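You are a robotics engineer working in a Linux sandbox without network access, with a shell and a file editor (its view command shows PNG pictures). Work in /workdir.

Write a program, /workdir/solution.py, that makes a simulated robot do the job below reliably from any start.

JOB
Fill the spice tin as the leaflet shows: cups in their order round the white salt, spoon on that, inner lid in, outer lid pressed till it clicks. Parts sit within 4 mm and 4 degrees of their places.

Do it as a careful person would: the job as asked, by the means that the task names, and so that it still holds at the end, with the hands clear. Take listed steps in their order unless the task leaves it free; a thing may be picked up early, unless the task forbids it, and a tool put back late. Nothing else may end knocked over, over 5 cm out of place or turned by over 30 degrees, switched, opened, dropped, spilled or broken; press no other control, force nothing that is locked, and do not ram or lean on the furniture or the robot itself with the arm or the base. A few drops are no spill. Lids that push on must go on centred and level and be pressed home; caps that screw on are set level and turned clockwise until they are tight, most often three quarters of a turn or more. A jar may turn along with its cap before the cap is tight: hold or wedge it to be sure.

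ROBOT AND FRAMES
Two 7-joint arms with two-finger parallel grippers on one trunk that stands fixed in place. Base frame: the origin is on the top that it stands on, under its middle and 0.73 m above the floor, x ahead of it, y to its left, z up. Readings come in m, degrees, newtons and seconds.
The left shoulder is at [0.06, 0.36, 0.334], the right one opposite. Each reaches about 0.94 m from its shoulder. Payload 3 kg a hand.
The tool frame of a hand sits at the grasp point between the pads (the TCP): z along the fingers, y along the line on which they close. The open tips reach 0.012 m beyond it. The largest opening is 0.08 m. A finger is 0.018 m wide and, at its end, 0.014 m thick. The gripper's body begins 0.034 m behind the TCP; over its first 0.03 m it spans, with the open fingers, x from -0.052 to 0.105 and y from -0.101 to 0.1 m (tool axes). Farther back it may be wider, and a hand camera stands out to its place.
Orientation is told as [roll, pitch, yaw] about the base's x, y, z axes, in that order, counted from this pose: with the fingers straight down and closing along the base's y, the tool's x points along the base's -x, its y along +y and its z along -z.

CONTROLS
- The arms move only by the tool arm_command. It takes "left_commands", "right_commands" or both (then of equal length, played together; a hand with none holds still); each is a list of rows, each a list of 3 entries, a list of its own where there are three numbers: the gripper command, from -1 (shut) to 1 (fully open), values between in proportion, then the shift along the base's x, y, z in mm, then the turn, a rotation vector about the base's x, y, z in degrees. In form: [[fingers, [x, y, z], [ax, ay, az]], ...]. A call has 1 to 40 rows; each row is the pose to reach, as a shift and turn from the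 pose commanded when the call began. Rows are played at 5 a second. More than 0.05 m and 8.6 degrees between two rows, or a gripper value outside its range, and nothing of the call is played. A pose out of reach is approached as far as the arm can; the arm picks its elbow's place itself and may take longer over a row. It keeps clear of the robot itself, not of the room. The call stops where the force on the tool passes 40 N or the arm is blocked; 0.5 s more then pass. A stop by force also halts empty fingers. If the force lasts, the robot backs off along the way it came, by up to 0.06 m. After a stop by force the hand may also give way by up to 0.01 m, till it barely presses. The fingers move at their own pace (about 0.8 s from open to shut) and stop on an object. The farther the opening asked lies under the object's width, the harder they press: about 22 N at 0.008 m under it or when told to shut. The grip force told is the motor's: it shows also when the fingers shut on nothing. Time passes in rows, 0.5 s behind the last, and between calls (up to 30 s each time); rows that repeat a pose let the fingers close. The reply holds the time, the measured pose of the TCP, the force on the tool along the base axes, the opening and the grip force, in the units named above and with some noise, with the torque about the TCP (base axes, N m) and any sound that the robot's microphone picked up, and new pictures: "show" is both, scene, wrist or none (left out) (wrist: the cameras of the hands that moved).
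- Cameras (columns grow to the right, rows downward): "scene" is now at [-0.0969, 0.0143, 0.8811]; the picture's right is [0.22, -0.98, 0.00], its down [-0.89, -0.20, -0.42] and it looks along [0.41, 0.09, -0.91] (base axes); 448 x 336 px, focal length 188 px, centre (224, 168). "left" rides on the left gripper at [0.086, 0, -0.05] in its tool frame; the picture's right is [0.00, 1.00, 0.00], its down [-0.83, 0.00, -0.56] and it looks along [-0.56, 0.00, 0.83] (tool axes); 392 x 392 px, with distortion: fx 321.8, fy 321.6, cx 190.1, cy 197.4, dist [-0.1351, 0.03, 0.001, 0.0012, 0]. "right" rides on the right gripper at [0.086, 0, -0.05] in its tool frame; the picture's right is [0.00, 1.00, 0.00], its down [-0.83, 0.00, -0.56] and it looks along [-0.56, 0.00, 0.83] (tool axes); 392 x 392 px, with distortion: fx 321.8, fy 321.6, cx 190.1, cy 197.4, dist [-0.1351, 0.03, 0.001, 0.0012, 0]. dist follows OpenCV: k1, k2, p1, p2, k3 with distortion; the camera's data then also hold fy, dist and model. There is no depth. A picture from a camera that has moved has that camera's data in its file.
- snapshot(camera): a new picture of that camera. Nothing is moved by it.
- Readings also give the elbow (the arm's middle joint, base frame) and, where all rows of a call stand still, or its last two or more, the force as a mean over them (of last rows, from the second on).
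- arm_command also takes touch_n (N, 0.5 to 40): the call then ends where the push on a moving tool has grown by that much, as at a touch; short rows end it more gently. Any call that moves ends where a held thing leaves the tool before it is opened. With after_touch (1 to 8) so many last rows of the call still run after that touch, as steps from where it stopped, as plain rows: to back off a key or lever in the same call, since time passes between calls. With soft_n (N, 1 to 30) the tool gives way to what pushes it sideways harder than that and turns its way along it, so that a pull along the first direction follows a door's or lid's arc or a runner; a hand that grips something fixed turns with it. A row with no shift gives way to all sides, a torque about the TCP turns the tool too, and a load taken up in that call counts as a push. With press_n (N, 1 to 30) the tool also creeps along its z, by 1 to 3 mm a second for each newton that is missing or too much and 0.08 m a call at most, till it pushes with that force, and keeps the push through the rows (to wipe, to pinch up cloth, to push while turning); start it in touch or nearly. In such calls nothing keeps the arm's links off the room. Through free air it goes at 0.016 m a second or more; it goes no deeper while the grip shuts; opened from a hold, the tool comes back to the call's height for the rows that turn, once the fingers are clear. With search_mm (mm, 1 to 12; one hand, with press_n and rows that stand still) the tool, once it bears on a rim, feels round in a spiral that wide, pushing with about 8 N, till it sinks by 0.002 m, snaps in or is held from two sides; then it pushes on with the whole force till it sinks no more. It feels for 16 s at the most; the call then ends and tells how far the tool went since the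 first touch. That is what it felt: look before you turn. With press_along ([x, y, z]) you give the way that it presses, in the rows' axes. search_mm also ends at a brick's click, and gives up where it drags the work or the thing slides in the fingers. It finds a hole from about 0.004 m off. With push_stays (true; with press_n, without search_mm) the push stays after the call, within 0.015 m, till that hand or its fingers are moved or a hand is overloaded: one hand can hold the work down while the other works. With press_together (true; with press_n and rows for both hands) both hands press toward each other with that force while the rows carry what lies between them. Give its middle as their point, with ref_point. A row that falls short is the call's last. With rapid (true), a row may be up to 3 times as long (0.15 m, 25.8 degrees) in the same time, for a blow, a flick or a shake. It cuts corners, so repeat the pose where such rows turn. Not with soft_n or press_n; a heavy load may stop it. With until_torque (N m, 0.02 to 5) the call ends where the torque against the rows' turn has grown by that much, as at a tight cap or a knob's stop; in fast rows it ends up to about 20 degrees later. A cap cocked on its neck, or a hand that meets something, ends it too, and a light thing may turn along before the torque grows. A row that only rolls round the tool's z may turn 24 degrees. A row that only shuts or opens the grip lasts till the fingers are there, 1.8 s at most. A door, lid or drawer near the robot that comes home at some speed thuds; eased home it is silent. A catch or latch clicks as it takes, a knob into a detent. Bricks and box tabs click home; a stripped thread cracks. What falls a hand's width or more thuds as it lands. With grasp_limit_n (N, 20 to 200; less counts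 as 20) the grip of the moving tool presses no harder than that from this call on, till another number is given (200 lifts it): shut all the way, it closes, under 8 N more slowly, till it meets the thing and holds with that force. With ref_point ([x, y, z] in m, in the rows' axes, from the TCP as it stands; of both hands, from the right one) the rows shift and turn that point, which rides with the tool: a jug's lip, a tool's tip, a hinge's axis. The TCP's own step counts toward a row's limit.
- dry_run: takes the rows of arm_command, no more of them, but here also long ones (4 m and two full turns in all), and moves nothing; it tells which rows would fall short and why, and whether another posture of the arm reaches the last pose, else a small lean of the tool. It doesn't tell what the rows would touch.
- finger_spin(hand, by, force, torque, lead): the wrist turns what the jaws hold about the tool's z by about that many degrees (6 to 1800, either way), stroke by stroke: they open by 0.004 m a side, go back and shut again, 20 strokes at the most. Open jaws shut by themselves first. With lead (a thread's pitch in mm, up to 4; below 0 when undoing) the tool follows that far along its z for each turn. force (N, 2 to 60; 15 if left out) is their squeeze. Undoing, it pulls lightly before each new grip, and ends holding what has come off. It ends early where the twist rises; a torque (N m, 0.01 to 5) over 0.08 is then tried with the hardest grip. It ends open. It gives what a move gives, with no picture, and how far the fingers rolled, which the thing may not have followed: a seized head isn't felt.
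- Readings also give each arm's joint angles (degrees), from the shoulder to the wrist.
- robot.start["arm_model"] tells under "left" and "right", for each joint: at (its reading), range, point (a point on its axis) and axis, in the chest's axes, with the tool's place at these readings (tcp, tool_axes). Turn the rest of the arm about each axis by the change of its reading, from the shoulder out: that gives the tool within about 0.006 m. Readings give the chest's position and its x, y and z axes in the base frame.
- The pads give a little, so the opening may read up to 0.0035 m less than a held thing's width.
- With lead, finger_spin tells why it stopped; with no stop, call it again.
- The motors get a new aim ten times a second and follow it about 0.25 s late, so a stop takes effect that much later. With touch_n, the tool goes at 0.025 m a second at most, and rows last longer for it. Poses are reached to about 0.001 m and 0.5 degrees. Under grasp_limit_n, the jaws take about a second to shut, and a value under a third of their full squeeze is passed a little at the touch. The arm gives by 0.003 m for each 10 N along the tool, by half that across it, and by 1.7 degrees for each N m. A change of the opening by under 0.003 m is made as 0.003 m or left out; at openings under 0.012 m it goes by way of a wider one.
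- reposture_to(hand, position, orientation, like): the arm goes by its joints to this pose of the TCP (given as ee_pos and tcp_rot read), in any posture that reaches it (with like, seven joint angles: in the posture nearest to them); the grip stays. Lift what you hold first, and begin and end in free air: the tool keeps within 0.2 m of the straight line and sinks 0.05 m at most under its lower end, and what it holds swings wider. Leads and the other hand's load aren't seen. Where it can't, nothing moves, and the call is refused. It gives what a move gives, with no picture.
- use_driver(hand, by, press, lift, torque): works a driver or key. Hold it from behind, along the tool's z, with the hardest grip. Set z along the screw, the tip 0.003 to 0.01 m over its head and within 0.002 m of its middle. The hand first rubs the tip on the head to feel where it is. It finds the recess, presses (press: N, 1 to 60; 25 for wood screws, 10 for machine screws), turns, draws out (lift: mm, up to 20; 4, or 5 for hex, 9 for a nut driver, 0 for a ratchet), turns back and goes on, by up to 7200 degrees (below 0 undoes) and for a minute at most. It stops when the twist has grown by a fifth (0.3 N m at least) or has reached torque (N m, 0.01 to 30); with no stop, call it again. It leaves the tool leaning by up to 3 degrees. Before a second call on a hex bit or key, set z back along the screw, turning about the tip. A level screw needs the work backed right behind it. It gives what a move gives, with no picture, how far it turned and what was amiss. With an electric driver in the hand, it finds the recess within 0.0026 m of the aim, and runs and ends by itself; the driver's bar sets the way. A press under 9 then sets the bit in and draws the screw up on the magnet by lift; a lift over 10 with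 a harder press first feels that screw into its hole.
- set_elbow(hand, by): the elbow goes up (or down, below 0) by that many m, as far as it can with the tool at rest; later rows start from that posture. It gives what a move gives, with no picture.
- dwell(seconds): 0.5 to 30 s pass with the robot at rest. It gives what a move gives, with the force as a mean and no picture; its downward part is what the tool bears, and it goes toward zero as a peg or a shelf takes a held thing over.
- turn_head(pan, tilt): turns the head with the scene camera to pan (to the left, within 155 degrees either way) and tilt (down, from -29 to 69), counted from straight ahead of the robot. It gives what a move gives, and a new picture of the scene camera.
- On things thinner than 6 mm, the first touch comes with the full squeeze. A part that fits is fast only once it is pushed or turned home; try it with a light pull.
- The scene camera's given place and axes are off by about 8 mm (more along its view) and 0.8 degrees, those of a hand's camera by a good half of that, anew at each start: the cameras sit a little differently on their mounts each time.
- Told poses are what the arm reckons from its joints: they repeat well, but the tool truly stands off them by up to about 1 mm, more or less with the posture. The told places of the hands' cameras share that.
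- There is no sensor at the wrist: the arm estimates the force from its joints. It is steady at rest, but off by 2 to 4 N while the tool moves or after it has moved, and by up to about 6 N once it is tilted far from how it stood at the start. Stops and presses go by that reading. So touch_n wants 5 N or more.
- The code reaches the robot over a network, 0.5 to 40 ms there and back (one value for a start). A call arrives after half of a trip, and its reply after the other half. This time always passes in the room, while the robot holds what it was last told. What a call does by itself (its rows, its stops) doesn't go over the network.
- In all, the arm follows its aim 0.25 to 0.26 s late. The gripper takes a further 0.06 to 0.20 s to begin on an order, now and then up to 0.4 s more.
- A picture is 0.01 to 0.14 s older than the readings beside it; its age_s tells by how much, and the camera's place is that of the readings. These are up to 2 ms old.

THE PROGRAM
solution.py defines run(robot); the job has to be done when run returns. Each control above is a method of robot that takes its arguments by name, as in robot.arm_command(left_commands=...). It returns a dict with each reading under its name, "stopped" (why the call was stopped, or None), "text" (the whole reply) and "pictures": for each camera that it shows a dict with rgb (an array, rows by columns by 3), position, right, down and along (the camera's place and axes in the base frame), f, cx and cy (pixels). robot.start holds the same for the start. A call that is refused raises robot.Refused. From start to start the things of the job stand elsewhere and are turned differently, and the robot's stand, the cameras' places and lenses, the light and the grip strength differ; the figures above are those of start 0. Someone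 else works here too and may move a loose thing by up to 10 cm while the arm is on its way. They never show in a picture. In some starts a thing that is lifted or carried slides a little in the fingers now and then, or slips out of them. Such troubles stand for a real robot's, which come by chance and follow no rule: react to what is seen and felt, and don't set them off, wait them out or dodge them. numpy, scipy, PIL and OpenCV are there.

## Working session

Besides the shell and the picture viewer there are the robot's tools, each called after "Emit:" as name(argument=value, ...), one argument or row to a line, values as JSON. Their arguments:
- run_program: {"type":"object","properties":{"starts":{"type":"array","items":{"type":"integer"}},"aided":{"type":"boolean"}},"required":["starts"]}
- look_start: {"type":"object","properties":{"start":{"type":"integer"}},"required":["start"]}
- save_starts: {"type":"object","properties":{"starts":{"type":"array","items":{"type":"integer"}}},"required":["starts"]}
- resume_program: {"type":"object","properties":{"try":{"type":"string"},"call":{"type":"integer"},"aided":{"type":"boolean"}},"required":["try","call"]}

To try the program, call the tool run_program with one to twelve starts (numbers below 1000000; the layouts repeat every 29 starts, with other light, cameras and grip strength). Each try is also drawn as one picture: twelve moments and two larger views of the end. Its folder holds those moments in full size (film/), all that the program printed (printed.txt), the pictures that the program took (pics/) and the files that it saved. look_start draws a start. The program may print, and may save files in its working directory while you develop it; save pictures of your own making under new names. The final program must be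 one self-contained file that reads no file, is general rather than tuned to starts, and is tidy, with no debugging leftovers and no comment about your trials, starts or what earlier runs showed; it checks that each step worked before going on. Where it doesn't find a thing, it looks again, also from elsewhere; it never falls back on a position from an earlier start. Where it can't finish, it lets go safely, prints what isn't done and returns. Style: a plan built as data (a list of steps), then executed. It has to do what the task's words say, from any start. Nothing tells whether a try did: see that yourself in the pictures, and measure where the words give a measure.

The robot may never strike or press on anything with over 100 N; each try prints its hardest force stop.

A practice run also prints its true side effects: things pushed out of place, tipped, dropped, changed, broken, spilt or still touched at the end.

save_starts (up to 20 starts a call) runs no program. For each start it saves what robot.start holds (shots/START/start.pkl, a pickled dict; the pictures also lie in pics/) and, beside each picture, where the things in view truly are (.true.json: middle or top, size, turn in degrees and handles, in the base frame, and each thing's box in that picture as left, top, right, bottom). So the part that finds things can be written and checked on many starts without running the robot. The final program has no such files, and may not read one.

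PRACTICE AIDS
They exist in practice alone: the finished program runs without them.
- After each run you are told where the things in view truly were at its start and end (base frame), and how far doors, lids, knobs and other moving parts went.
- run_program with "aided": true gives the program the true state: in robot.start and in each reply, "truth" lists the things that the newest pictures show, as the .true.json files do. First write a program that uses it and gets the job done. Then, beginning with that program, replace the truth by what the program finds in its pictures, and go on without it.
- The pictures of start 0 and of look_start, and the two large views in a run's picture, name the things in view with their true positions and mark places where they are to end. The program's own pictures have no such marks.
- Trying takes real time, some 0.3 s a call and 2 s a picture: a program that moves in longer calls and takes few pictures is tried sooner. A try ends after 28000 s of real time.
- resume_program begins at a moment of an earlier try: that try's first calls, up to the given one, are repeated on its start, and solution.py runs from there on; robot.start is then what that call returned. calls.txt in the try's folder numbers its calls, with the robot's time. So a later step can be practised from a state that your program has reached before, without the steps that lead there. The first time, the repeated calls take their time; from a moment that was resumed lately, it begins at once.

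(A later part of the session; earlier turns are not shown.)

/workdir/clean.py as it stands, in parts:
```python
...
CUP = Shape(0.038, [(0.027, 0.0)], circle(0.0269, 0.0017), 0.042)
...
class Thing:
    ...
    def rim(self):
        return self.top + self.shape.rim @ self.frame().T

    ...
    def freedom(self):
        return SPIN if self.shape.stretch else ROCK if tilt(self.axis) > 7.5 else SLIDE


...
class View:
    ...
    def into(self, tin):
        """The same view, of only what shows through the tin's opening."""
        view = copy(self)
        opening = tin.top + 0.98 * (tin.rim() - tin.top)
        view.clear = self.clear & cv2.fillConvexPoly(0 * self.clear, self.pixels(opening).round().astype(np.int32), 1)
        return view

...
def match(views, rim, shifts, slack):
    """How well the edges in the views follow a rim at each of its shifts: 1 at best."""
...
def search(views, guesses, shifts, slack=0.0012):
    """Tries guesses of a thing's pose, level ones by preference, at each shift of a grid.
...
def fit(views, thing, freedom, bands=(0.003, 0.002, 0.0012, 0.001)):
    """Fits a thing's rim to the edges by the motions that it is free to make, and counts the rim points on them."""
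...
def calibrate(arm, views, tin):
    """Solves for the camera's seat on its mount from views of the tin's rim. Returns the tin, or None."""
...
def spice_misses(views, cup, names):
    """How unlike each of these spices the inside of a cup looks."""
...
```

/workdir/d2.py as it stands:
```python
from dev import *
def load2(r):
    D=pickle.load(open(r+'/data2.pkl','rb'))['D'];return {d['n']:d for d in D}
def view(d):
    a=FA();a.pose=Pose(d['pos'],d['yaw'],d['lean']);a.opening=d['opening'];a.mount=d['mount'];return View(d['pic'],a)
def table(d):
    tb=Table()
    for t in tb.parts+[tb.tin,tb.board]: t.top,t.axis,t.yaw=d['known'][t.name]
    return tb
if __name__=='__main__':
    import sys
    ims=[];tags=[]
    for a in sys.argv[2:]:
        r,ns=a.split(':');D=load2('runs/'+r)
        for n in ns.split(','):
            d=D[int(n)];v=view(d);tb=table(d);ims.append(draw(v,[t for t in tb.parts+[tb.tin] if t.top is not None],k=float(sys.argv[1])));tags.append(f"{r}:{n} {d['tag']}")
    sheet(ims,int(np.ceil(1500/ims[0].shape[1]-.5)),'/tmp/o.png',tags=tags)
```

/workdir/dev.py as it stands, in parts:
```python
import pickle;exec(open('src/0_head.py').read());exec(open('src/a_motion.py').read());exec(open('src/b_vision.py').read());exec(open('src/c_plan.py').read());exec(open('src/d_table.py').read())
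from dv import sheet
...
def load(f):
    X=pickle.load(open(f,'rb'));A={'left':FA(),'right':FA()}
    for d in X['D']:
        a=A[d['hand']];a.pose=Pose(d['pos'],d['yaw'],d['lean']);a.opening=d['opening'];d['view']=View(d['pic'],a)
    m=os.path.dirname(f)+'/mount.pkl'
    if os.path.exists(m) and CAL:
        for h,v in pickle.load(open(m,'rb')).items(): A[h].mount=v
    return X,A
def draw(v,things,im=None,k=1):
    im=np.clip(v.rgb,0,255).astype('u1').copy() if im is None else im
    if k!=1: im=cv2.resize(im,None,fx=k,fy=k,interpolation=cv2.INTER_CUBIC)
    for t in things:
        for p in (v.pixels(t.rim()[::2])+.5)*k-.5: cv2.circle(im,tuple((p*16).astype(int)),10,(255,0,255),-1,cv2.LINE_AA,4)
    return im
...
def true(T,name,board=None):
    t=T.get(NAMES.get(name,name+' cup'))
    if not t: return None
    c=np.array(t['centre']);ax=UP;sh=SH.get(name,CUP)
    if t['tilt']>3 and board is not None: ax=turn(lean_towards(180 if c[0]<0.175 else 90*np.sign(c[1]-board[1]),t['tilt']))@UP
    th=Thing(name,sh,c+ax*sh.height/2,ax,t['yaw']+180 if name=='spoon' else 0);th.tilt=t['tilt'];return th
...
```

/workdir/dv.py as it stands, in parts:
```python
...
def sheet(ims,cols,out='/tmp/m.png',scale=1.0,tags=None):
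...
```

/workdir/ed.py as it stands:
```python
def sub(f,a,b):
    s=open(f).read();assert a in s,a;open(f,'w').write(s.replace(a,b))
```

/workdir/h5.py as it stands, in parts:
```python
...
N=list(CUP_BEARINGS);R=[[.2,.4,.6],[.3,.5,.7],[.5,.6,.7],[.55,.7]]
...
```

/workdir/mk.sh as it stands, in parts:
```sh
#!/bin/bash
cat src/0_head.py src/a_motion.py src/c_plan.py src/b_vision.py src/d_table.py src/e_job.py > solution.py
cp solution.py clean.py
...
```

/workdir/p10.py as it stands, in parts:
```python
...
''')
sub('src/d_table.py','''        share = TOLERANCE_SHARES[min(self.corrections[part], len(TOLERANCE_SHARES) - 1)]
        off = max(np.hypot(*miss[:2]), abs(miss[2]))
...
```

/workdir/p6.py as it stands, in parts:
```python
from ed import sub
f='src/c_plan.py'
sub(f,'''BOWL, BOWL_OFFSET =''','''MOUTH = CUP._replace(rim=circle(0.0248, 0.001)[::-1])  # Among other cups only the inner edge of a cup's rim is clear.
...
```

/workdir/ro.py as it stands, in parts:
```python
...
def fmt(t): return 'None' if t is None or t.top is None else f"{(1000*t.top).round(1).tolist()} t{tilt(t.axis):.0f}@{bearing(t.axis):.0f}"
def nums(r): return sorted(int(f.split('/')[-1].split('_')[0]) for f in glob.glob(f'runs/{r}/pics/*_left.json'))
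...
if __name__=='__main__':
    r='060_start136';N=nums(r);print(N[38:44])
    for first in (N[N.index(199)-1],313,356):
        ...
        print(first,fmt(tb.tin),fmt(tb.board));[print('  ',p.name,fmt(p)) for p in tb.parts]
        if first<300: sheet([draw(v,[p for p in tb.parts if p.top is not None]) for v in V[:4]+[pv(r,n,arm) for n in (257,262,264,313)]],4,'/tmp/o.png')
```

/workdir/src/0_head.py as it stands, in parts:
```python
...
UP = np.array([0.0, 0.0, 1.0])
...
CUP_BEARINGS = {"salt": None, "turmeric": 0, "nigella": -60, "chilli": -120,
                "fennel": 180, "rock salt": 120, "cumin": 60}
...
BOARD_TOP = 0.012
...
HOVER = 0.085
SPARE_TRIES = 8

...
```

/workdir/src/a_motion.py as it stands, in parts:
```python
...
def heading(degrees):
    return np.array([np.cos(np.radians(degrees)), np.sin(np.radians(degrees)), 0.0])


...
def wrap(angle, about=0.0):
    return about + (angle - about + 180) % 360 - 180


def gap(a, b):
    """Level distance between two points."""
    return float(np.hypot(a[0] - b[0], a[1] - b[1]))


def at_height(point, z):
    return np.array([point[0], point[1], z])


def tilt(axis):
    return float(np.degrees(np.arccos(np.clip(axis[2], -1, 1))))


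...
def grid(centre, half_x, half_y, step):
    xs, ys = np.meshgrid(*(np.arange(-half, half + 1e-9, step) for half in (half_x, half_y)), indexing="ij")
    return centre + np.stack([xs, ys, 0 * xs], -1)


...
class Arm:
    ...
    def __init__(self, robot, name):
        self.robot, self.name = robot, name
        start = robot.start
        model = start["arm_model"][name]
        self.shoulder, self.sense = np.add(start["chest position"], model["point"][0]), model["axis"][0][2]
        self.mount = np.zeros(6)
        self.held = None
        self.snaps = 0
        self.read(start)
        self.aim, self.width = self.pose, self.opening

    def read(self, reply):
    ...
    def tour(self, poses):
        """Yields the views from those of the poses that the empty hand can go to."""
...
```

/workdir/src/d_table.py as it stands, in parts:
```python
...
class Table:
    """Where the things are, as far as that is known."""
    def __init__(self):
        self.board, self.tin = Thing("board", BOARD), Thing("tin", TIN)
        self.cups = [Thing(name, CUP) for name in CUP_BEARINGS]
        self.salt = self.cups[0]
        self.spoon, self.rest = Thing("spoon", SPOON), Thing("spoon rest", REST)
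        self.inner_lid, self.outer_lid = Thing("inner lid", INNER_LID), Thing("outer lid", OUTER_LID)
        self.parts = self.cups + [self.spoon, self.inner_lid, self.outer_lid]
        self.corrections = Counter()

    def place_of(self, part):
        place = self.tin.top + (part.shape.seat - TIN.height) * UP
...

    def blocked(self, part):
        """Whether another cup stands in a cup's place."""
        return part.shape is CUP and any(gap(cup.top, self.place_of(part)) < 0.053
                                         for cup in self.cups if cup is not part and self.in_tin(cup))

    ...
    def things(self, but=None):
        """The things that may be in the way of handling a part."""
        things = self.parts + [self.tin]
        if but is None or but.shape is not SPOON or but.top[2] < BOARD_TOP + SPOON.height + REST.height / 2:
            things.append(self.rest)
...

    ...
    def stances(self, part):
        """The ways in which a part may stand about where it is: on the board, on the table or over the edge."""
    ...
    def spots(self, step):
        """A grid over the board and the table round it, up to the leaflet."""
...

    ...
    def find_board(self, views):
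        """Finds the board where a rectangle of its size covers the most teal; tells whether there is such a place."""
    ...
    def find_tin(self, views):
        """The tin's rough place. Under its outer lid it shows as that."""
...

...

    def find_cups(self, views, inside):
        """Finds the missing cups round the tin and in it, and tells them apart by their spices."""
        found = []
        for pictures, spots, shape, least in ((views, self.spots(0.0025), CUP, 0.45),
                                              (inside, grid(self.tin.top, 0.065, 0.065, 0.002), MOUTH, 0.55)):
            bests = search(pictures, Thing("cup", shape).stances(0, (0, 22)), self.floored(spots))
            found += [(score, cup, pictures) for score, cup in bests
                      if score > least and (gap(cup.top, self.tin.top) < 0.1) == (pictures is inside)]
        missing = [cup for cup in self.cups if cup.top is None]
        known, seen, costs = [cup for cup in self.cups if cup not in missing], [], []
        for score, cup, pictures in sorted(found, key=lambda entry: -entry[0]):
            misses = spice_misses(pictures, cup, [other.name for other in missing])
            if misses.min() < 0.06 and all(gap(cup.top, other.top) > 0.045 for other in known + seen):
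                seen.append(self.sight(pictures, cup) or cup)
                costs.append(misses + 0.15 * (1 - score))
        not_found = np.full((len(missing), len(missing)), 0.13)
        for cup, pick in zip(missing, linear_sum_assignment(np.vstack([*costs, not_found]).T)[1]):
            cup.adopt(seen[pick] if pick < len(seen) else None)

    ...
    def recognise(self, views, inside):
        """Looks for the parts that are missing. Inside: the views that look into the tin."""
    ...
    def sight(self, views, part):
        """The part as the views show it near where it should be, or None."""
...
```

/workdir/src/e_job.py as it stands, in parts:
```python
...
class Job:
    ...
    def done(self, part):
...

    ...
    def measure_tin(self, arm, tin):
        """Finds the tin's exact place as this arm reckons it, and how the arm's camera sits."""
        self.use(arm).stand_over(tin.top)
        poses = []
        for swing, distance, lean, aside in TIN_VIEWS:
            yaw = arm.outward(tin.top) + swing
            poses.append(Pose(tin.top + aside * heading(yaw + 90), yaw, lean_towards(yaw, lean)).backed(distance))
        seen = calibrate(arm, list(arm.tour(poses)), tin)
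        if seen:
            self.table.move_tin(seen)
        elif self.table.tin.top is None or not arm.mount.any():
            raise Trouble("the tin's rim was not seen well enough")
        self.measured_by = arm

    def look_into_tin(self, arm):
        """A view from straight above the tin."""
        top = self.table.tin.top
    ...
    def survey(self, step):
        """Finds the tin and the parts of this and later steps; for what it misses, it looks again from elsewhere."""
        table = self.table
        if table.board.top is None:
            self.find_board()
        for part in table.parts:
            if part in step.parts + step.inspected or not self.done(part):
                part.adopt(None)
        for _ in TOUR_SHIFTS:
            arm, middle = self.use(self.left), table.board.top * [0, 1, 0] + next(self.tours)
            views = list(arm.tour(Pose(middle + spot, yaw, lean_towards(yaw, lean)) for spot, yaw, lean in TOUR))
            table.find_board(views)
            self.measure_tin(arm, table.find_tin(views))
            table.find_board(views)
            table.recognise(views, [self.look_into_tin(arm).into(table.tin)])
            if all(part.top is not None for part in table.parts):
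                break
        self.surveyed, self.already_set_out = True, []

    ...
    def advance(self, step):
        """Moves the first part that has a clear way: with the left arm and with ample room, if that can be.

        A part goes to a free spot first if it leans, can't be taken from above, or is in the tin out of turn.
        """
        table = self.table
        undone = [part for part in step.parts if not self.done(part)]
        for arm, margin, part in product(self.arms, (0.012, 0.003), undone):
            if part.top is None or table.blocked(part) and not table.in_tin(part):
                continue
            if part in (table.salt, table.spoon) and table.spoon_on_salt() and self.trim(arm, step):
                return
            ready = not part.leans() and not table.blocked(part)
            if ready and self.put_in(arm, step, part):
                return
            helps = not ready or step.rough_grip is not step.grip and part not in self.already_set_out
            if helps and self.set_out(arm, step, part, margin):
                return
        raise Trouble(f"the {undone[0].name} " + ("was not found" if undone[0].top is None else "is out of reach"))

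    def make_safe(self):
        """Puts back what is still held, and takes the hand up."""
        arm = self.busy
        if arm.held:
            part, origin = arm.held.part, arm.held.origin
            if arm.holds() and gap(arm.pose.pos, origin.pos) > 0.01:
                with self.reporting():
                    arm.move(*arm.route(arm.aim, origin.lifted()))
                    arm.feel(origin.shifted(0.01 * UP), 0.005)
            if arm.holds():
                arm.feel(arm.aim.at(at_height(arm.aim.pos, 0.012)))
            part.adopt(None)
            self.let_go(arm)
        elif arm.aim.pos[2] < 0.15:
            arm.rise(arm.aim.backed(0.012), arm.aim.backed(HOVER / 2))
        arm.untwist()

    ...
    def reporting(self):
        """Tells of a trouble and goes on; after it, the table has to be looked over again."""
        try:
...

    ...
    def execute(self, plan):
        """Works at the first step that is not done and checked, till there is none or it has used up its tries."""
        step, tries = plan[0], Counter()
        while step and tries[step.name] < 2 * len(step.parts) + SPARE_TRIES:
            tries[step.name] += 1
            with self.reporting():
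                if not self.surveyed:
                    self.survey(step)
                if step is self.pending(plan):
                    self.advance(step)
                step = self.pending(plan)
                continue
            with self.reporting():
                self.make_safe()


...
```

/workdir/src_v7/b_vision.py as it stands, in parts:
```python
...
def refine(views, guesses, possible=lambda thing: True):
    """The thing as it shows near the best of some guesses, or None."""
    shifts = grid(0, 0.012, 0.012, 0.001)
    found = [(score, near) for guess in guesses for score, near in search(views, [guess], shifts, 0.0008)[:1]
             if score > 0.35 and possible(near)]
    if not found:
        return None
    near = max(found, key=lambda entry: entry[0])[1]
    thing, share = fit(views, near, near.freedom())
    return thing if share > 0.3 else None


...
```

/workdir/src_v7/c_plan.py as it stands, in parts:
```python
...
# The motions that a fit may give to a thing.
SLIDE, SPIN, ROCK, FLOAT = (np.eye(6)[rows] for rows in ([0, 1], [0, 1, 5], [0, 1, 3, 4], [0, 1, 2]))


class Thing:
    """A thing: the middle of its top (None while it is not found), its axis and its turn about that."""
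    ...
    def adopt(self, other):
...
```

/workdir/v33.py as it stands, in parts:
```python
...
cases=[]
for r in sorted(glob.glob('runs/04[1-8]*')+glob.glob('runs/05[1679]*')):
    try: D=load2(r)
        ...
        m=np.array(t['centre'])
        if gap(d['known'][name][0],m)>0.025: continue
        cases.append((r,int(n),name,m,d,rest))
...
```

```bash
cd /workdir; cat > v36.py <<'E'
from ro import *
import sys,time
FREE=np.eye(6)[:5]
def surveys(r):
    D=[d for n,d in sorted(load2('runs/'+r).items())]
    out=[]
    for i,d in enumerate(D):
        if d['tag'].startswith('tour/look_into') and i>=12 and all(e['tag'].startswith('tour/survey') for e in D[i-12:i-6]):
            tb=table(d);V=[view(dict(e,mount=d['mount'])) for e in D[i-12:i+1]];out.append((d['n'],tb,V))
    return out
def fallen(tb,cup,views,verbose=True):
    guesses=[g for floor in (BOARD_TOP,BOARD_TOP+CUP.seat) for g in cup.stances(floor,(0,28))]
    res=[]
    for score,guess in search(views,guesses,tb.spots(0.003),0.0015)[:14]:
        m=spice_misses(views,guess,list(CUP_BEARINGS));
        if list(CUP_BEARINGS)[m.argmin()]!=cup.name: continue
        seen,share=fit(views,guess,FREE,(0.004,0.003,0.002,0.0012,0.001))
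        print('     ',round(score,2),fmt(guess),'->',fmt(seen),round(share,2),round(m.min(),3),round(match(views,seen.rim()[::3],np.zeros((1,3)),0.001)[0],2))
if __name__=='__main__':
  for r,name,k in (('066_start150','turmeric',range(1,9)),('066_start149','nigella',range(1,6))):
    S=surveys(r);print(r,len(S))
    for i in k:
        n,tb,V=S[i];cup=[c for c in tb.cups if c.name==name][0]
        t=time.time();print(n,'tour');fallen(tb,cup,V[:6]);t1=time.time();print(n,'all',round(t1-t,1));fallen(tb,cup,V);print(round(time.time()-t1,1))
E
python3 -c "
from d2 import *
print([d['tag'] for n,d in sorted(load2('runs/066_start150').items())][:16])"; python3 v36.py
```

```text
['tour/survey', 'tour/survey', 'tour/survey', 'tour/survey', 'tour/survey', 'tour/survey', 'tour/measure_tin', 'tour/measure_tin', 'tour/measure_tin', 'tour/measure_tin', 'tour/measure_tin', 'tour/measure_tin', 'tour/look_into_tin', 'confirm/take', 'confirm/take', 'confirm/set_out']bash: 12616 Killed                     python3 v36.py
```

```bash
cd /workdir; python3 - <<'E'
s=open('v36.py').read()
s=s.replace("tb=table(d);V=[view(dict(e,mount=d['mount'])) for e in D[i-12:i+1]];out.append((d['n'],tb,V))","out.append((d,D[i-12:i+1]))")
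s=s.replace("def fallen(","def get(S,i):\n    d,E=S[i];return d['n'],table(d),[view(dict(e,mount=d['mount'])) for e in E]\ndef fallen(")
s=s.replace("n,tb,V=S[i]","n,tb,V=get(S,i)").replace("range(1,9)","(1,2,3,5,8)").replace("range(1,6)","(1,2,3,5)")
open('v36.py','w').write(s)
E
time python3 v36.py
```

```text
066_start150 11
148 tour
      0.59 [151.1, 163.5, 58.2] t28@180 -> [140.1, 160.5, 42.9] t22@-176 2.14 0.015 0.77
148 all 4.9
      0.59 [151.1, 160.5, 58.2] t28@180 -> [140.0, 160.4, 42.8] t23@-175 2.36 0.016 0.78
8.8
249 tour
249 all 4.9
8.8
303 tour
303 all 4.6
8.3
411 tour
      0.7 [362.1, 224.7, 58.2] t28@90 -> [361.6, 223.4, 56.1] t38@82 2.24 0.002 0.88
411 all 4.9
8.5
571 tour
      0.79 [360.0, 220.9, 58.2] t28@90 -> [361.7, 221.2, 56.7] t34@84 2.38 0.005 0.9
571 all 4.9
8.3
066_start149 49
155 tour
      0.92 [354.5, -111.5, 92.0] t0@0 -> [355.8, -110.9, 90.2] t8@-10 1.69 0.02 0.9
155 all 5.1
      0.9 [354.5, -111.5, 92.0] t0@0 -> [354.6, -111.6, 92.5] t0@5 5.91 0.004 0.88
9.3
195 tour
      0.91 [355.3, -111.5, 92.0] t0@0 -> [356.1, -111.5, 90.2] t2@126 2.23 0.005 0.88
195 all 5.2
      0.9 [355.3, -111.5, 92.0] t0@0 -> [354.6, -111.7, 92.2] t1@57 6.92 0.004 0.88
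8.8
235 tour
      0.91 [354.4, -111.8, 92.0] t0@0 -> [355.5, -110.9, 93.4] t3@151 2.05 0.014 0.88
235 all 5.1
      0.9 [354.4, -111.8, 92.0] t0@0 -> [354.5, -112.1, 92.4] t0@14 6.73 0.004 0.88
8.7
357 tour
      0.91 [354.8, -111.6, 92.0] t0@0 -> [356.0, -111.8, 88.4] t4@-80 1.98 0.005 0.9
357 all 5.2
      0.9 [354.8, -111.6, 92.0] t0@0 -> [354.6, -111.7, 92.4] t0@54 6.69 0.004 0.88
9.5
real	2m6.142s
user	2m14.640s
sys	0m3.227s
```

```bash
cd /workdir; cat > v37.py <<'E'
from v36 import *
S=surveys('066_start150');n,tb,V=get(S,2);cup=tb.cups[1]
guesses=[g for floor in (BOARD_TOP,BOARD_TOP+CUP.seat) for g in cup.stances(floor,(0,22,44))]
for score,guess in search(V[:6],guesses,tb.spots(0.003),0.0015)[:40]:
    m=spice_misses(V[:6],guess,list(CUP_BEARINGS))
    if m.argmin()==1 or score>.6:
        seen,share=fit(V,guess,FREE,(0.004,0.003,0.002,0.0012,0.001))
        print(round(score,2),fmt(guess),m.argmin(),m.min().round(3),'->',fmt(seen),round(share,2),round(match(V,seen.rim()[::3],np.zeros((1,3)),0.001)[0],2))
D=load2('runs/066_start150')
ims=[draw(v,[]) for v in V[1:5]]+[draw(view(D[n]),[]) for n in (253,255)]
r='060_start136';N=nums(r);i=N.index(1252);arm=FA()
ims+=[draw(pv(r,n,arm),[]) for n in N[i-38:i-36]]
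sheet(ims,4,'/tmp/o.png')
E
python3 v37.py
```

```text
0.93 [340.6, 404.2, 50.0] t0@0 2 0.005 -> [341.1, 402.4, 48.7] t6@139 2.89 0.93
0.91 [280.6, 302.2, 50.0] t0@0 4 0.004 -> [280.0, 303.0, 49.8] t0@172 3.18 0.9
0.91 [517.6, 455.2, 50.0] t0@0 6 0.015 -> [516.5, 453.9, 48.3] t3@80 1.02 0.86
0.89 [493.6, 74.2, 50.0] t0@0 3 0.018 -> [492.4, 73.3, 50.2] t1@-2 4.56 0.88
0.85 [481.6, 374.2, 50.0] t0@0 5 0.012 -> [482.0, 374.3, 51.0] t2@21 1.73 0.86
0.79 [226.6, -171.8, 58.1] t44@-90 2 0.085 -> [227.8, -170.6, 56.3] t39@-90 1.73 0.54
0.78 [334.6, 98.2, 50.0] t0@0 0 0.006 -> [333.9, 96.3, 52.3] t5@-38 5.7 0.79
0.78 [235.6, -126.8, 100.1] t44@-90 2 0.086 -> [232.6, -130.9, 95.9] t45@-86 1.21 0.82
0.75 [262.6, -402.8, 99.3] t22@-90 6 0.031 -> [262.8, -401.6, 99.1] t26@-92 1.0 0.96
0.75 [433.6, -147.8, 58.1] t44@-90 0 0.018 -> [449.8, -182.3, 22.5] t39@-86 2.5 0.78
0.75 [358.6, 227.2, 58.1] t44@90 1 0.005 -> [358.7, 227.6, 56.0] t45@83 3.7 0.78
0.74 [217.6, -402.8, 99.3] t22@-90 6 0.037 -> [217.0, -401.0, 100.0] t26@-86 0.98 0.94
0.74 [310.6, -402.8, 99.3] t22@-90 6 0.03 -> [310.1, -401.7, 99.0] t26@-89 1.0 0.95
0.73 [175.6, -405.8, 99.3] t22@-90 6 0.03 -> [175.8, -404.7, 99.0] t26@-89 1.0 0.94
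0.73 [160.6, -405.8, 99.3] t22@-90 6 0.03 -> [160.9, -405.8, 98.4] t26@-88 1.0 0.94
0.72 [553.6, -396.8, 99.3] t22@-90 6 0.037 -> [554.4, -398.6, 98.3] t32@-81 0.68 0.47
0.71 [475.6, -129.8, 58.1] t44@-45 0 0.038 -> [496.0, -165.2, 20.1] t37@-46 2.65 0.74
0.7 [481.6, -396.8, 99.3] t22@-90 6 0.042 -> [480.3, -396.0, 99.1] t25@-89 1.0 0.91
0.7 [367.6, -399.8, 99.3] t22@-90 6 0.042 -> [406.9, -675.0, -33.4] t25@-92 1.93 0.9
0.67 [412.6, -399.8, 99.3] t22@-90 6 0.042 -> [412.5, -423.4, 86.4] t24@-80 1.33 0.72
0.67 [415.6, -102.8, 100.1] t44@-90 0 0.019 -> [449.2, -182.4, 22.4] t39@-87 2.49 0.79
0.61 [88.6, -165.8, 100.1] t44@-90 0 0.019 -> [90.0, -161.8, 104.2] t39@-78 0.53 0.74
```

View /tmp/o.png

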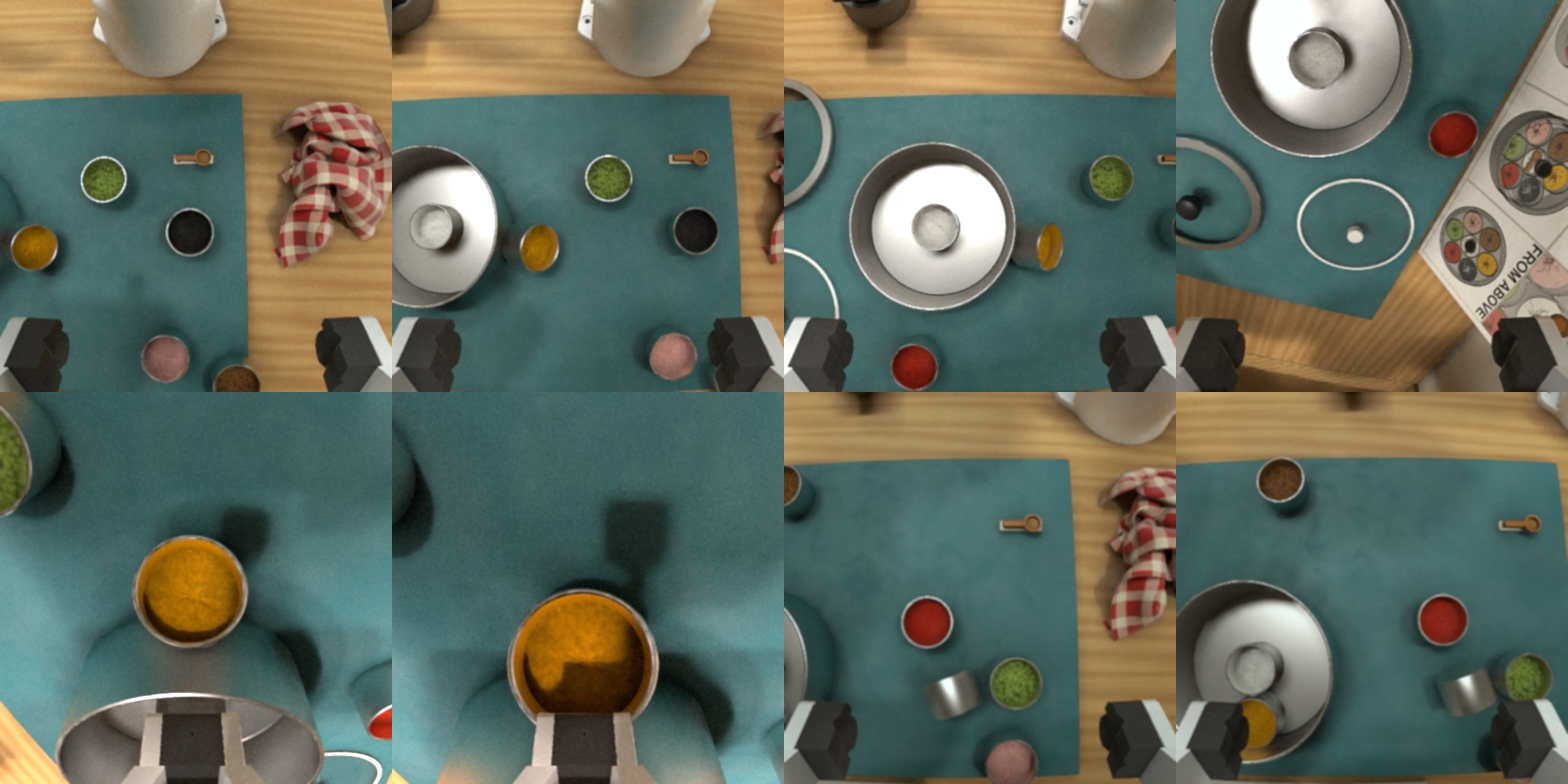

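```bash
cd /workdir; cp -r src src_v8; cat > p11.py <<'E'
from ed import sub
sub('src/c_plan.py','''SLIDE, SPIN, ROCK, FLOAT = (np.eye(6)[rows] for rows in ([0, 1], [0, 1, 5], [0, 1, 3, 4], [0, 1, 2]))
''','''SLIDE, SPIN, ROCK, FLOAT, TUMBLE = (np.eye(6)[[0, 1, *more]] for more in ([], [5], [3, 4], [2], [2, 3, 4]))
''')
sub('src/d_table.py','''        self.corrections = Counter()
''','''        self.corrections = Counter()
        self.mishaps = []
''')
sub('src/d_table.py','''    def find_cups(self, views, inside):
''','''    def find_fallen(self, views):
        """Looks round the places of mishaps for missing cups that are tipped or stand on other things."""
        guesses = [guess for floor in (BOARD_TOP, BOARD_TOP + CUP.seat)
                   for guess in Thing("cup", CUP).stances(floor, (0, 22, 44))]
        for spot in self.mishaps[-2:]:
            for _, guess in search(views, guesses, grid(at_height(spot, 0), 0.12, 0.12, 0.003), 0.0015)[:10]:
                seen, share = fit(views, guess, TUMBLE, (0.004, 0.003, 0.002, 0.0012, 0.001))
                clear = share > 1.8 and match(views, seen.rim(), np.zeros((1, 3)), 0.001)[0] > 0.68
                fallen = tilt(seen.axis) > 27 or seen.top[2] > BOARD_TOP + CUP.seat + 0.0025 * (tilt(seen.axis) < 12)
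                misses = spice_misses(views, seen, CUP_BEARINGS)
                cup = self.cups[misses.argmin()]
                if clear and fallen and misses.min() < 0.04 and gap(seen.top, guess.top) < 0.012 and cup.top is None:
                    cup.adopt(seen)

    def find_cups(self, views, inside):
''')
E
python3 p11.py; cat > v38.py <<'E'
from v36 import *
def test(tb,V,spot,label):
    guesses = [guess for floor in (BOARD_TOP, BOARD_TOP + CUP.seat) for guess in Thing("cup", CUP).stances(floor, (0, 22, 44))]
    t=time.time();print(label)
    for sc, guess in search(V, guesses, grid(at_height(spot, 0), 0.12, 0.12, 0.003), 0.0015)[:10]:
        seen, share = fit(V, guess, TUMBLE, (0.004, 0.003, 0.002, 0.0012, 0.001));m=match(V, seen.rim(), np.zeros((1, 3)), 0.001)[0]
        misses = spice_misses(V, seen, CUP_BEARINGS)
        if m>0.55 and share>1.2: print('   %.2f'%sc,fmt(seen),'share %.1f match %.2f'%(share,m),list(CUP_BEARINGS)[misses.argmin()],misses.min().round(3),'moved %.0f'%(1000*gap(seen.top,guess.top)))
    print('   ',round(time.time()-t,1),'s')
S=surveys('066_start150')
for i in (2,6): n,tb,V=get(S,i);test(tb,V,[.35,.2],f'150 {n}')
n,tb,V=get(S,1);test(tb,V,[.15,.16],f'150 {n}')
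S=surveys('066_start149')
for i in (1,14): n,tb,V=get(S,i);test(tb,V,[.356,-.114],f'149 {n}')
for r in ('066_start148','066_start151','066_start136'):
    S=surveys(r);n,tb,V=get(S,len(S)-1);test(tb,V,tb.tin.top,f'{r} {n}')
r='060_start136';N=nums(r)
for k in (586,1106):
    tb,V,arm=survey(r,N[N.index(k)-13],[.347,-.118,.012]);test(tb,V,[.35,.1],f'136 {k}')
E
time python3 v38.py
```

```text
150 249
   0.89 [280.0, 303.0, 49.9] t0@123 share 3.1 match 0.90 fennel 0.004 moved 1
   0.80 [333.9, 96.3, 52.3] t5@-38 share 5.6 match 0.79 salt 0.007 moved 2
   0.59 [358.6, 227.5, 56.0] t45@83 share 3.8 match 0.78 turmeric 0.031 moved 1
    10.2 s
150 463
   0.90 [279.8, 302.4, 49.9] t2@166 share 3.7 match 0.90 fennel 0.007 moved 1
   0.80 [333.5, 94.0, 51.9] t4@-24 share 5.2 match 0.80 salt 0.006 moved 2
   0.58 [360.5, 222.5, 56.5] t40@80 share 3.9 match 0.80 turmeric 0.011 moved 2
    11.0 s
150 148
   0.53 [140.0, 160.4, 42.8] t23@-175 share 2.4 match 0.78 turmeric 0.017 moved 10
    7.1 s
149 155
   0.90 [354.6, -111.6, 92.5] t0@13 share 5.9 match 0.88 nigella 0.004 moved 2
   0.67 [308.0, -101.9, 51.1] t3@-71 share 4.9 match 0.68 salt 0.007 moved 0
    11.3 s
149 860
   0.90 [358.3, -116.8, 92.6] t4@122 share 5.0 match 0.85 nigella 0.005 moved 1
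   0.89 [280.9, -151.6, 49.8] t13@58 share 6.7 match 0.83 chilli 0.007 moved 1
   0.83 [252.3, -104.4, 53.4] t6@-33 share 6.6 match 0.82 fennel 0.005 moved 1
   0.79 [281.3, -53.5, 53.6] t1@90 share 6.1 match 0.80 rock salt 0.01 moved 1
   0.76 [306.4, -103.6, 49.8] t7@-116 share 7.2 match 0.72 salt 0.007 moved 2
    12.0 s
066_start148 367
   0.90 [374.6, 31.0, 53.2] t0@-8 share 7.8 match 0.87 nigella 0.004 moved 2
   0.90 [316.5, 32.1, 50.3] t13@120 share 5.8 match 0.84 chilli 0.013 moved 3
   0.85 [292.4, 79.9, 54.7] t4@-120 share 6.7 match 0.79 fennel 0.005 moved 3
   0.81 [401.8, 80.5, 54.0] t1@-164 share 6.5 match 0.77 turmeric 0.012 moved 1
   0.80 [345.8, 78.4, 50.8] t9@-68 share 6.7 match 0.80 salt 0.002 moved 2
    10.9 s
066_start151 506
   0.86 [365.5, 29.4, 53.5] t1@-4 share 8.4 match 0.84 nigella 0.005 moved 2
   0.85 [308.7, 30.2, 51.7] t11@99 share 6.2 match 0.81 chilli 0.008 moved 3
   0.82 [282.7, 78.5, 53.0] t6@-13 share 6.8 match 0.75 fennel 0.006 moved 3
   0.79 [335.5, 79.1, 50.9] t8@81 share 6.8 match 0.76 salt 0.002 moved 1
   0.74 [391.2, 79.2, 50.0] t12@-167 share 6.5 match 0.68 turmeric 0.014 moved 3
   0.74 [365.0, 124.5, 51.1] t11@-87 share 6.6 match 0.72 cumin 0.016 moved 2
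   0.73 [310.3, 124.5, 53.1] t10@-75 share 5.9 match 0.71 rock salt 0.008 moved 2
    11.5 s
066_start136 508
   0.88 [378.6, -146.7, 53.9] t1@-68 share 7.4 match 0.87 chilli 0.01 moved 1
   0.86 [436.1, -146.8, 54.0] t0@30 share 7.5 match 0.85 nigella 0.005 moved 2
   0.84 [352.1, -96.4, 53.4] t4@150 share 7.1 match 0.82 fennel 0.005 moved 1
   0.82 [411.6, -96.9, 55.6] t2@-97 share 5.5 match 0.77 salt 0.002 moved 1
   0.77 [463.8, -94.4, 52.0] t17@108 share 6.4 match 0.69 turmeric 0.007 moved 3
   0.76 [381.7, -50.4, 52.2] t11@-55 share 6.9 match 0.74 rock salt 0.01 moved 1
   0.76 [433.9, -50.3, 52.1] t5@-140 share 6.6 match 0.69 cumin 0.007 moved 2
    10.6 s
136 586
   0.84 [383.3, 107.6, 89.1] t3@163 share 2.1 match 0.87 nigella 0.006 moved 2
   0.81 [425.7, 190.9, 51.6] t3@44 share 1.7 match 0.84 fennel 0.013 moved 1
    9.2 s
136 1106
   0.86 [382.6, 109.0, 87.4] t1@140 share 2.4 match 0.89 nigella 0.007 moved 0
   0.84 [424.8, 192.7, 49.7] t3@58 share 2.0 match 0.86 fennel 0.01 moved 0
    6.9 s
real	1m46.450s
user	1m49.364s
sys	0m0.984s
```

```bash
cd /workdir; cat > v39.py <<'E'
from v36 import *
r='060_start136';N=nums(r)
def lying(V,spot):
    g=[Thing('cup',CUP,(BOARD_TOP+0.027)*UP,heading(b)) for b in range(0,360,15)]
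    t=time.time()
    for sc,guess in search(V,g,grid(at_height(spot,0),0.12,0.12,0.003),0.0015)[:8]:
        seen,share=fit(V,guess,TUMBLE,(0.004,0.003,0.002,0.0012,0.001));m=match(V,seen.rim(),np.zeros((1,3)),0.001)[0]
        print('   %.2f'%sc,fmt(guess),fmt(seen),'share %.1f match %.2f'%(share,m))
    print(time.time()-t)
for k in (1252,N[-1]):
    i=N.index(k)
    while json.load(open(f'runs/{r}/pics/{N[i]}_left.json'))['position'][2]<0.36 or json.load(open(f'runs/{r}/pics/{N[i]}_left.json'))['position'][1]<0.2: i-=1
    if json.load(open(f'runs/{r}/pics/{N[i-1]}_left.json'))['position'][2]>0.38: i-=1
    tb,V,arm=survey(r,N[i],[.347,-.118,.012]);print(N[i]);lying(V,[.38,.11])
sheet([draw(v,[]) for v in V[:4]+V[6:10]],4,'/tmp/o.png')
E
python3 v39.py
```

```text
1210
   0.20 [335.0, 86.0, 39.0] t90@180 [337.6, 88.8, 47.3] t79@-175 share 1.2 match 0.18
   0.18 [434.0, 164.0, 39.0] t90@135 [433.6, 162.1, 21.9] t95@135 share 1.3 match 0.29
   0.18 [263.0, 206.0, 39.0] t90@-15 [255.9, 207.7, 16.0] t77@-7 share 1.9 match 0.37
   0.18 [338.0, 110.0, 39.0] t90@0 [339.2, 109.1, 36.6] t83@2 share 1.1 match 0.23
   0.16 [386.0, 101.0, 39.0] t90@180 [383.8, 101.1, 42.0] t100@180 share 2.1 match 0.32
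   0.15 [392.0, -10.0, 39.0] t90@90 [391.7, -11.9, 43.6] t91@85 share 2.2 match 0.30
   0.14 [425.0, -10.0, 39.0] t90@60 [423.8, -12.8, 42.9] t85@60 share 1.6 match 0.25
   0.12 [404.0, 158.0, 39.0] t90@-165 [403.5, 162.1, 43.2] t92@-167 share 0.8 match 0.28
7.4470062255859375
1210
   0.20 [335.0, 86.0, 39.0] t90@180 [337.6, 88.8, 47.3] t79@-175 share 1.2 match 0.18
   0.18 [434.0, 164.0, 39.0] t90@135 [433.6, 162.1, 21.9] t95@135 share 1.3 match 0.29
   0.18 [263.0, 206.0, 39.0] t90@-15 [255.9, 207.7, 16.0] t77@-7 share 1.9 match 0.37
   0.18 [338.0, 110.0, 39.0] t90@0 [339.2, 109.1, 36.6] t83@2 share 1.1 match 0.23
   0.16 [386.0, 101.0, 39.0] t90@180 [383.8, 101.1, 42.0] t100@180 share 2.1 match 0.32
   0.15 [392.0, -10.0, 39.0] t90@90 [391.7, -11.9, 43.6] t91@85 share 2.2 match 0.30
   0.14 [425.0, -10.0, 39.0] t90@60 [423.8, -12.8, 42.9] t85@60 share 1.6 match 0.25
   0.12 [404.0, 158.0, 39.0] t90@-165 [403.5, 162.1, 43.2] t92@-167 share 0.8 match 0.28
7.302314519882202
```

View /tmp/o.png

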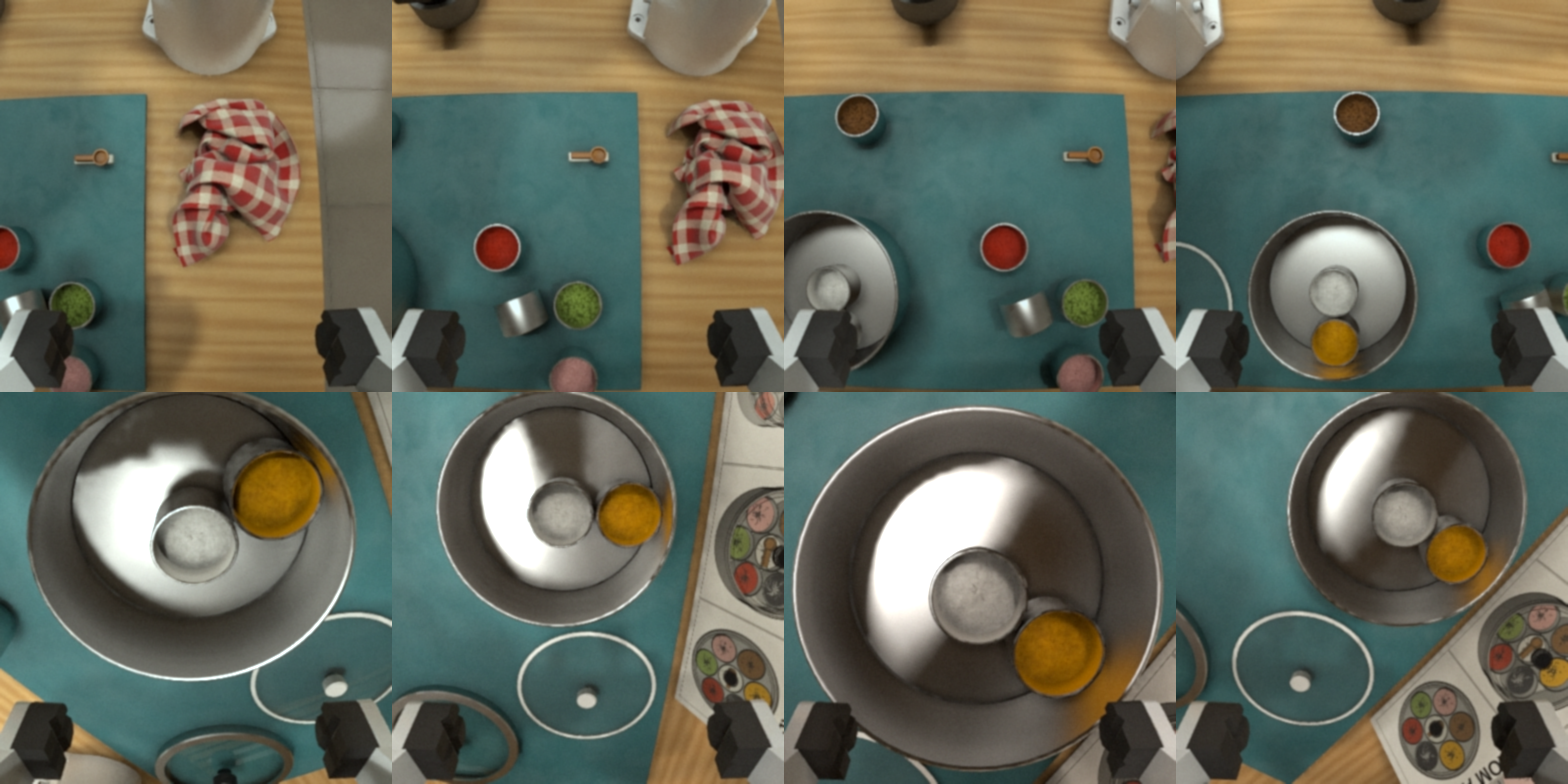

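```bash
cd /workdir; cat > p12.py <<'E'
from ed import sub
sub('src/d_table.py','''                clear = share > 1.8 and match(views, seen.rim(), np.zeros((1, 3)), 0.001)[0] > 0.68
                fallen = tilt(seen.axis) > 27 or seen.top[2] > BOARD_TOP + CUP.seat + 0.0025 * (tilt(seen.axis) < 12)
                misses = spice_misses(views, seen, CUP_BEARINGS)
                cup = self.cups[misses.argmin()]
                if clear and fallen and misses.min() < 0.04 and gap(seen.top, guess.top) < 0.012 and cup.top is None:
                    cup.adopt(seen)
''','''                misses = spice_misses(views, seen, CUP_BEARINGS)
                clear = (share > 1.5 and gap(seen.top, guess.top) < 0.015 and misses.min() < 0.045
                         and match(views, seen.rim(), np.zeros((1, 3)), 0.001)[0] > 0.68)
                cup = self.cups[misses.argmin()]
                if clear and cup.top is None and (tilt(seen.axis) > 25 or self.perched(seen)):
                    cup.adopt(seen)
''')
sub('src/d_table.py','''    def blocked(self, part):
''','''    def perched(self, part):
        return part.top is not None and part.top[2] > BOARD_TOP + part.shape.seat + 0.009

    def blocked(self, part):
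''')
sub('src/d_table.py','''        for spot in self.mishaps[-2:]:
''','''        for spot in self.mishaps[-2:] if any(cup.top is None for cup in self.cups) else []:
''')
sub('src/e_job.py','''        """Finds the tin's exact place as this arm reckons it, and how the arm's camera sits."""
''','''        """Finds the tin's exact place as this arm reckons it, and how the arm's camera sits; returns the views."""
''')
sub('src/e_job.py','''        seen = calibrate(arm, list(arm.tour(poses)), tin)
''','''        views = list(arm.tour(poses))
        seen = calibrate(arm, views, tin)
''')
sub('src/e_job.py','''        self.measured_by = arm

''','''        self.measured_by = arm
        return views

''')
sub('src/e_job.py','''            self.measure_tin(arm, table.find_tin(views))
            table.find_board(views)
            table.recognise(views, [self.look_into_tin(arm).into(table.tin)])
''','''            close = [*self.measure_tin(arm, table.find_tin(views)), self.look_into_tin(arm)]
            table.find_board(views)
            table.find_fallen(views + close)
            table.recognise(views, [close[-1].into(table.tin)])
''')
sub('src/e_job.py','''        undone = [part for part in step.parts if not self.done(part)]
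        for arm''','''        undone = sorted((part for part in step.parts if not self.done(part)), key=table.perched, reverse=True)
        for arm''')
sub('src/e_job.py','''        arm = self.busy
        if arm.held:
''','''        arm = self.busy
        if arm.held or arm.pose.pos[2] < 0.11:
            self.table.mishaps.append(arm.pose.pos)
        if arm.held:
''')
sub('src/e_job.py','''        """Works at the first step that is not done and checked, till there is none or it has used up its tries."""
        step, tries = plan[0], Counter()
        while step and tries[step.name] < 2 * len(step.parts) + SPARE_TRIES:
            tries[step.name] += 1
            with self.reporting():
                if not self.surveyed:
''','''        """Works at the first step that is not done and checked, till there is none or it makes no more headway."""
        step, parts, tries = plan[0], self.table.parts, Counter()
        while step and max(tries.values(), default=0) < TRIES_PER_PART:
            tries[sum(map(self.done, parts))] += 1
            with self.reporting():
                if not self.surveyed or any(part.top is None for part in parts):
''')
sub('src/0_head.py','SPARE_TRIES = 8','TRIES_PER_PART = 12')
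E
python3 p12.py; ./mk.sh
sed -i "s#glob.glob('runs/05\[1679\]\*')#glob.glob('runs/05[1679]*')+glob.glob('runs/066_start15[0]')+glob.glob('runs/066_start1[34][68]')#; s/if gap(d\['known'\]/if m[2]>0.0295 and 0 or table(d).inset(m)>0.03 or gap(d['known']/" v33.py; python3 v33.py
cat > v34.py <<'E'
from d2 import *
import sys,glob,json
cases=pickle.load(open('/tmp/cases.pkl','rb'))
TT={}
def truth(s):
    if s%29 not in TT:
        T={}
        for f in glob.glob(f'shots/{s%29}/pics/*.true.json'):
            d=json.load(open(f));d=d['things'] if isinstance(d,dict) and 'things' in d else d
            for t in d: T[t['name']]=t
        TT[s%29]=T
    return TT[s%29]
shifts = grid(0, 0.012, 0.012, 0.001)
def cands(views,guesses,possible):
    out=[]
    for i,guess in enumerate(guesses):
        for score, near in search(views, [guess], shifts, 0.0008)[:1]:
            if score>0.35 and possible(near):
                th,sh=fit(views,near,near.freedom());out.append(dict(score=score,raw=score+0.15*np.hypot(*near.axis[:2]),th=th,share=sh,known=i==len(guesses)-1,m=match(views,th.rim(),np.zeros((1,3)),0.0005)[0]))
    return out
R=[]
for r,n,name,m,d,rest in cases:
    t=truth(int(r.split('start')[1]))[name+' cup']
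    tb=table(d);p=[c for c in tb.cups if c.name==name][0];v=view(d)
    C=cands([v],tb.stances(p)+[p],tb.can_stand)
    for c in C: th=c.pop('th');c['tilt']=tilt(th.axis);c['err']=1000*gap(th.top-0.019*th.axis,m)
    R.append((r[5:],n,t['tilt'],tilt(p.axis),C))
pickle.dump(R,open('/tmp/R.pkl','wb'))
E
python3 v34.py; cat > v40.py <<'E'
import pickle,numpy as np
R=pickle.load(open('/tmp/R.pkl','rb'))
rules={'now':lambda c,k:c['score']-9*c['known'],'known':lambda c,k:c['score'],'share':lambda c,k:c['share']-9*c['known'],'share+known':lambda c,k:c['share'],'m':lambda c,k:c['m'],
 'same.1':lambda c,k:c['score']+.1*((c['tilt']>3)==(k>3)),'same.2':lambda c,k:c['score']+.2*((c['tilt']>3)==(k>3)),'same.1nk':lambda c,k:c['score']+.1*((c['tilt']>3)==(k>3))-9*c['known'],'sum':lambda c,k:c['share']+c['score']}
for nm,f in rules.items():
    o={True:[],False:[]};bad=[]
    for r,n,tt,k,C in R:
        if not C: continue
        c=max(C,key=lambda c:f(c,k))
        if c['share']<=0.3: continue
        o[tt>3].append((abs(c['tilt']-tt),c['err']))
        if abs(c['tilt']-tt)>10: bad.append(f"{r[4:].replace('start','')}:{n}({tt}/{c['tilt']:.0f})")
    print(nm.ljust(12),[(len(v),np.mean(v,0).round(2).tolist(),int((np.array(v)[:,0]>5.5).sum())) for v in o.values()],*bad)
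E
python3 v40.py
```

```text
437
now          [(162, [2.63, 1.88], 13), (266, [0.0, 0.86], 0)] 78:49(26/9) 121:146(24/12) 124:419(22/0) 124:453(22/0) 150:153(24/0) 150:162(24/0) 150:173(24/0) 150:183(24/0)
known        [(162, [2.62, 1.86], 14), (266, [0.0, 0.86], 0)] 78:49(26/9) 121:146(24/12) 124:419(22/0) 124:453(22/0) 150:153(24/0) 150:162(24/0) 150:173(24/0) 150:183(24/0)
share        [(162, [1.75, 1.71], 8), (266, [0.0, 0.86], 0)] 78:49(26/9) 121:146(24/12)
share+known  [(162, [1.75, 1.71], 8), (266, [0.0, 0.86], 0)] 78:49(26/9) 121:146(24/12)
m            [(162, [2.52, 1.84], 13), (266, [0.0, 0.86], 0)] 78:49(26/9) 124:453(22/0) 150:153(24/0) 150:162(24/0) 150:173(24/0) 150:183(24/0)
same.1       [(162, [2.8, 2.09], 16), (266, [0.0, 0.86], 0)] 78:49(26/9) 121:146(24/12) 124:417(22/0) 124:419(22/0) 124:436(22/0) 124:451(22/0) 124:453(22/0) 150:153(24/12) 150:162(24/0) 150:183(24/0)
same.2       [(162, [2.89, 2.14], 17), (266, [0.0, 0.86], 0)] 78:49(26/9) 121:146(24/12) 124:49(16/0) 124:417(22/0) 124:419(22/0) 124:436(22/0) 124:451(22/0) 124:453(22/0) 150:153(24/12) 150:162(24/0) 150:183(24/0)
same.1nk     [(162, [2.8, 2.1], 15), (266, [0.0, 0.86], 0)] 78:49(26/9) 121:146(24/12) 124:417(22/0) 124:419(22/0) 124:436(22/0) 124:451(22/0) 124:453(22/0) 150:153(24/12) 150:162(24/0) 150:183(24/0)
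sum          [(162, [1.89, 1.73], 9), (266, [0.0, 0.86], 0)] 78:49(26/9) 121:146(24/12) 150:153(24/0)
```

```bash
cd /workdir; cat > p13.py <<'E'
from ed import sub
sub('src/b_vision.py','''    """The thing as it shows near the best of some guesses, or None."""
    shifts = grid(0, 0.012, 0.012, 0.001)
    found = [(score, near) for guess in guesses for score, near in search(views, [guess], shifts, 0.0008)[:1]
             if score > 0.35 and possible(near)]
    if not found:
        return None
    near = max(found, key=lambda entry: entry[0])[1]
    thing, share = fit(views, near, near.freedom())
    return thing if share > 0.3 else None
''','''    """The thing as it shows near the guess that fits best, or None."""
    shifts = grid(0, 0.012, 0.012, 0.001)
    fits = [fit(views, near, near.freedom()) for guess in guesses
            for score, near in search(views, [guess], shifts, 0.0008)[:1] if score > 0.35 and possible(near)]
    thing, share = max(fits, key=lambda entry: entry[1], default=(None, 0))
    return thing if share > 0.3 else None
''')
E
python3 p13.py; cat > v41.py <<'E'
from d2 import *
import sys
new=refine
exec(open('src_v8/b_vision.py').read().split('def refine')[1].split('def calibrate')[0].join(['def old','']))
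import dev
G=Table.sight.__globals__
def fmt(t): return 'None' if t is None or t.top is None else f"{(1000*t.top).round(1).tolist()} t{tilt(t.axis):.0f} y{t.yaw:.1f}"
E=[]
for r in sorted(glob.glob(sys.argv[1])):
    D=load2(r);log=open(r+'/log.txt').read().split('\n')
    for l in log:
        w=l.split()
        if len(w)>3 and (w[1]=='sight' and w[2] in('spoon','inner','outer') or w[1]=='inspect' and 'spoo' in l):
            d=D[int(w[0])];tb=table(d);v=view(d);p={'inner':tb.inner_lid,'outer':tb.outer_lid}.get(w[2],tb.spoon)
            if p.top is None: continue
            o=[]
            for f in (old,new):
                G['refine']=f;o.append(tb.sight([v],p))
            if None in o:
                if o[0] is not o[1]: print(r,w[0],p.name,fmt(o[0]),fmt(o[1]))
                continue
            e=(1000*np.linalg.norm(o[0].top-o[1].top),abs(wrap(o[0].yaw-o[1].yaw)));E.append(e)
            if e[0]>0.7 or e[1]>1: print(r[5:],w[0],w[1],p.name,fmt(o[0]),fmt(o[1]))
print(len(E),np.mean(E,0))
E
(python3 v41.py 'runs/05[67]*' > /tmp/a.txt 2>&1 &  python3 v41.py 'runs/059*'; wait; cat /tmp/a.txt)
```

```text
158 [0.01 0.01]
306 [0.01 0.02]
```

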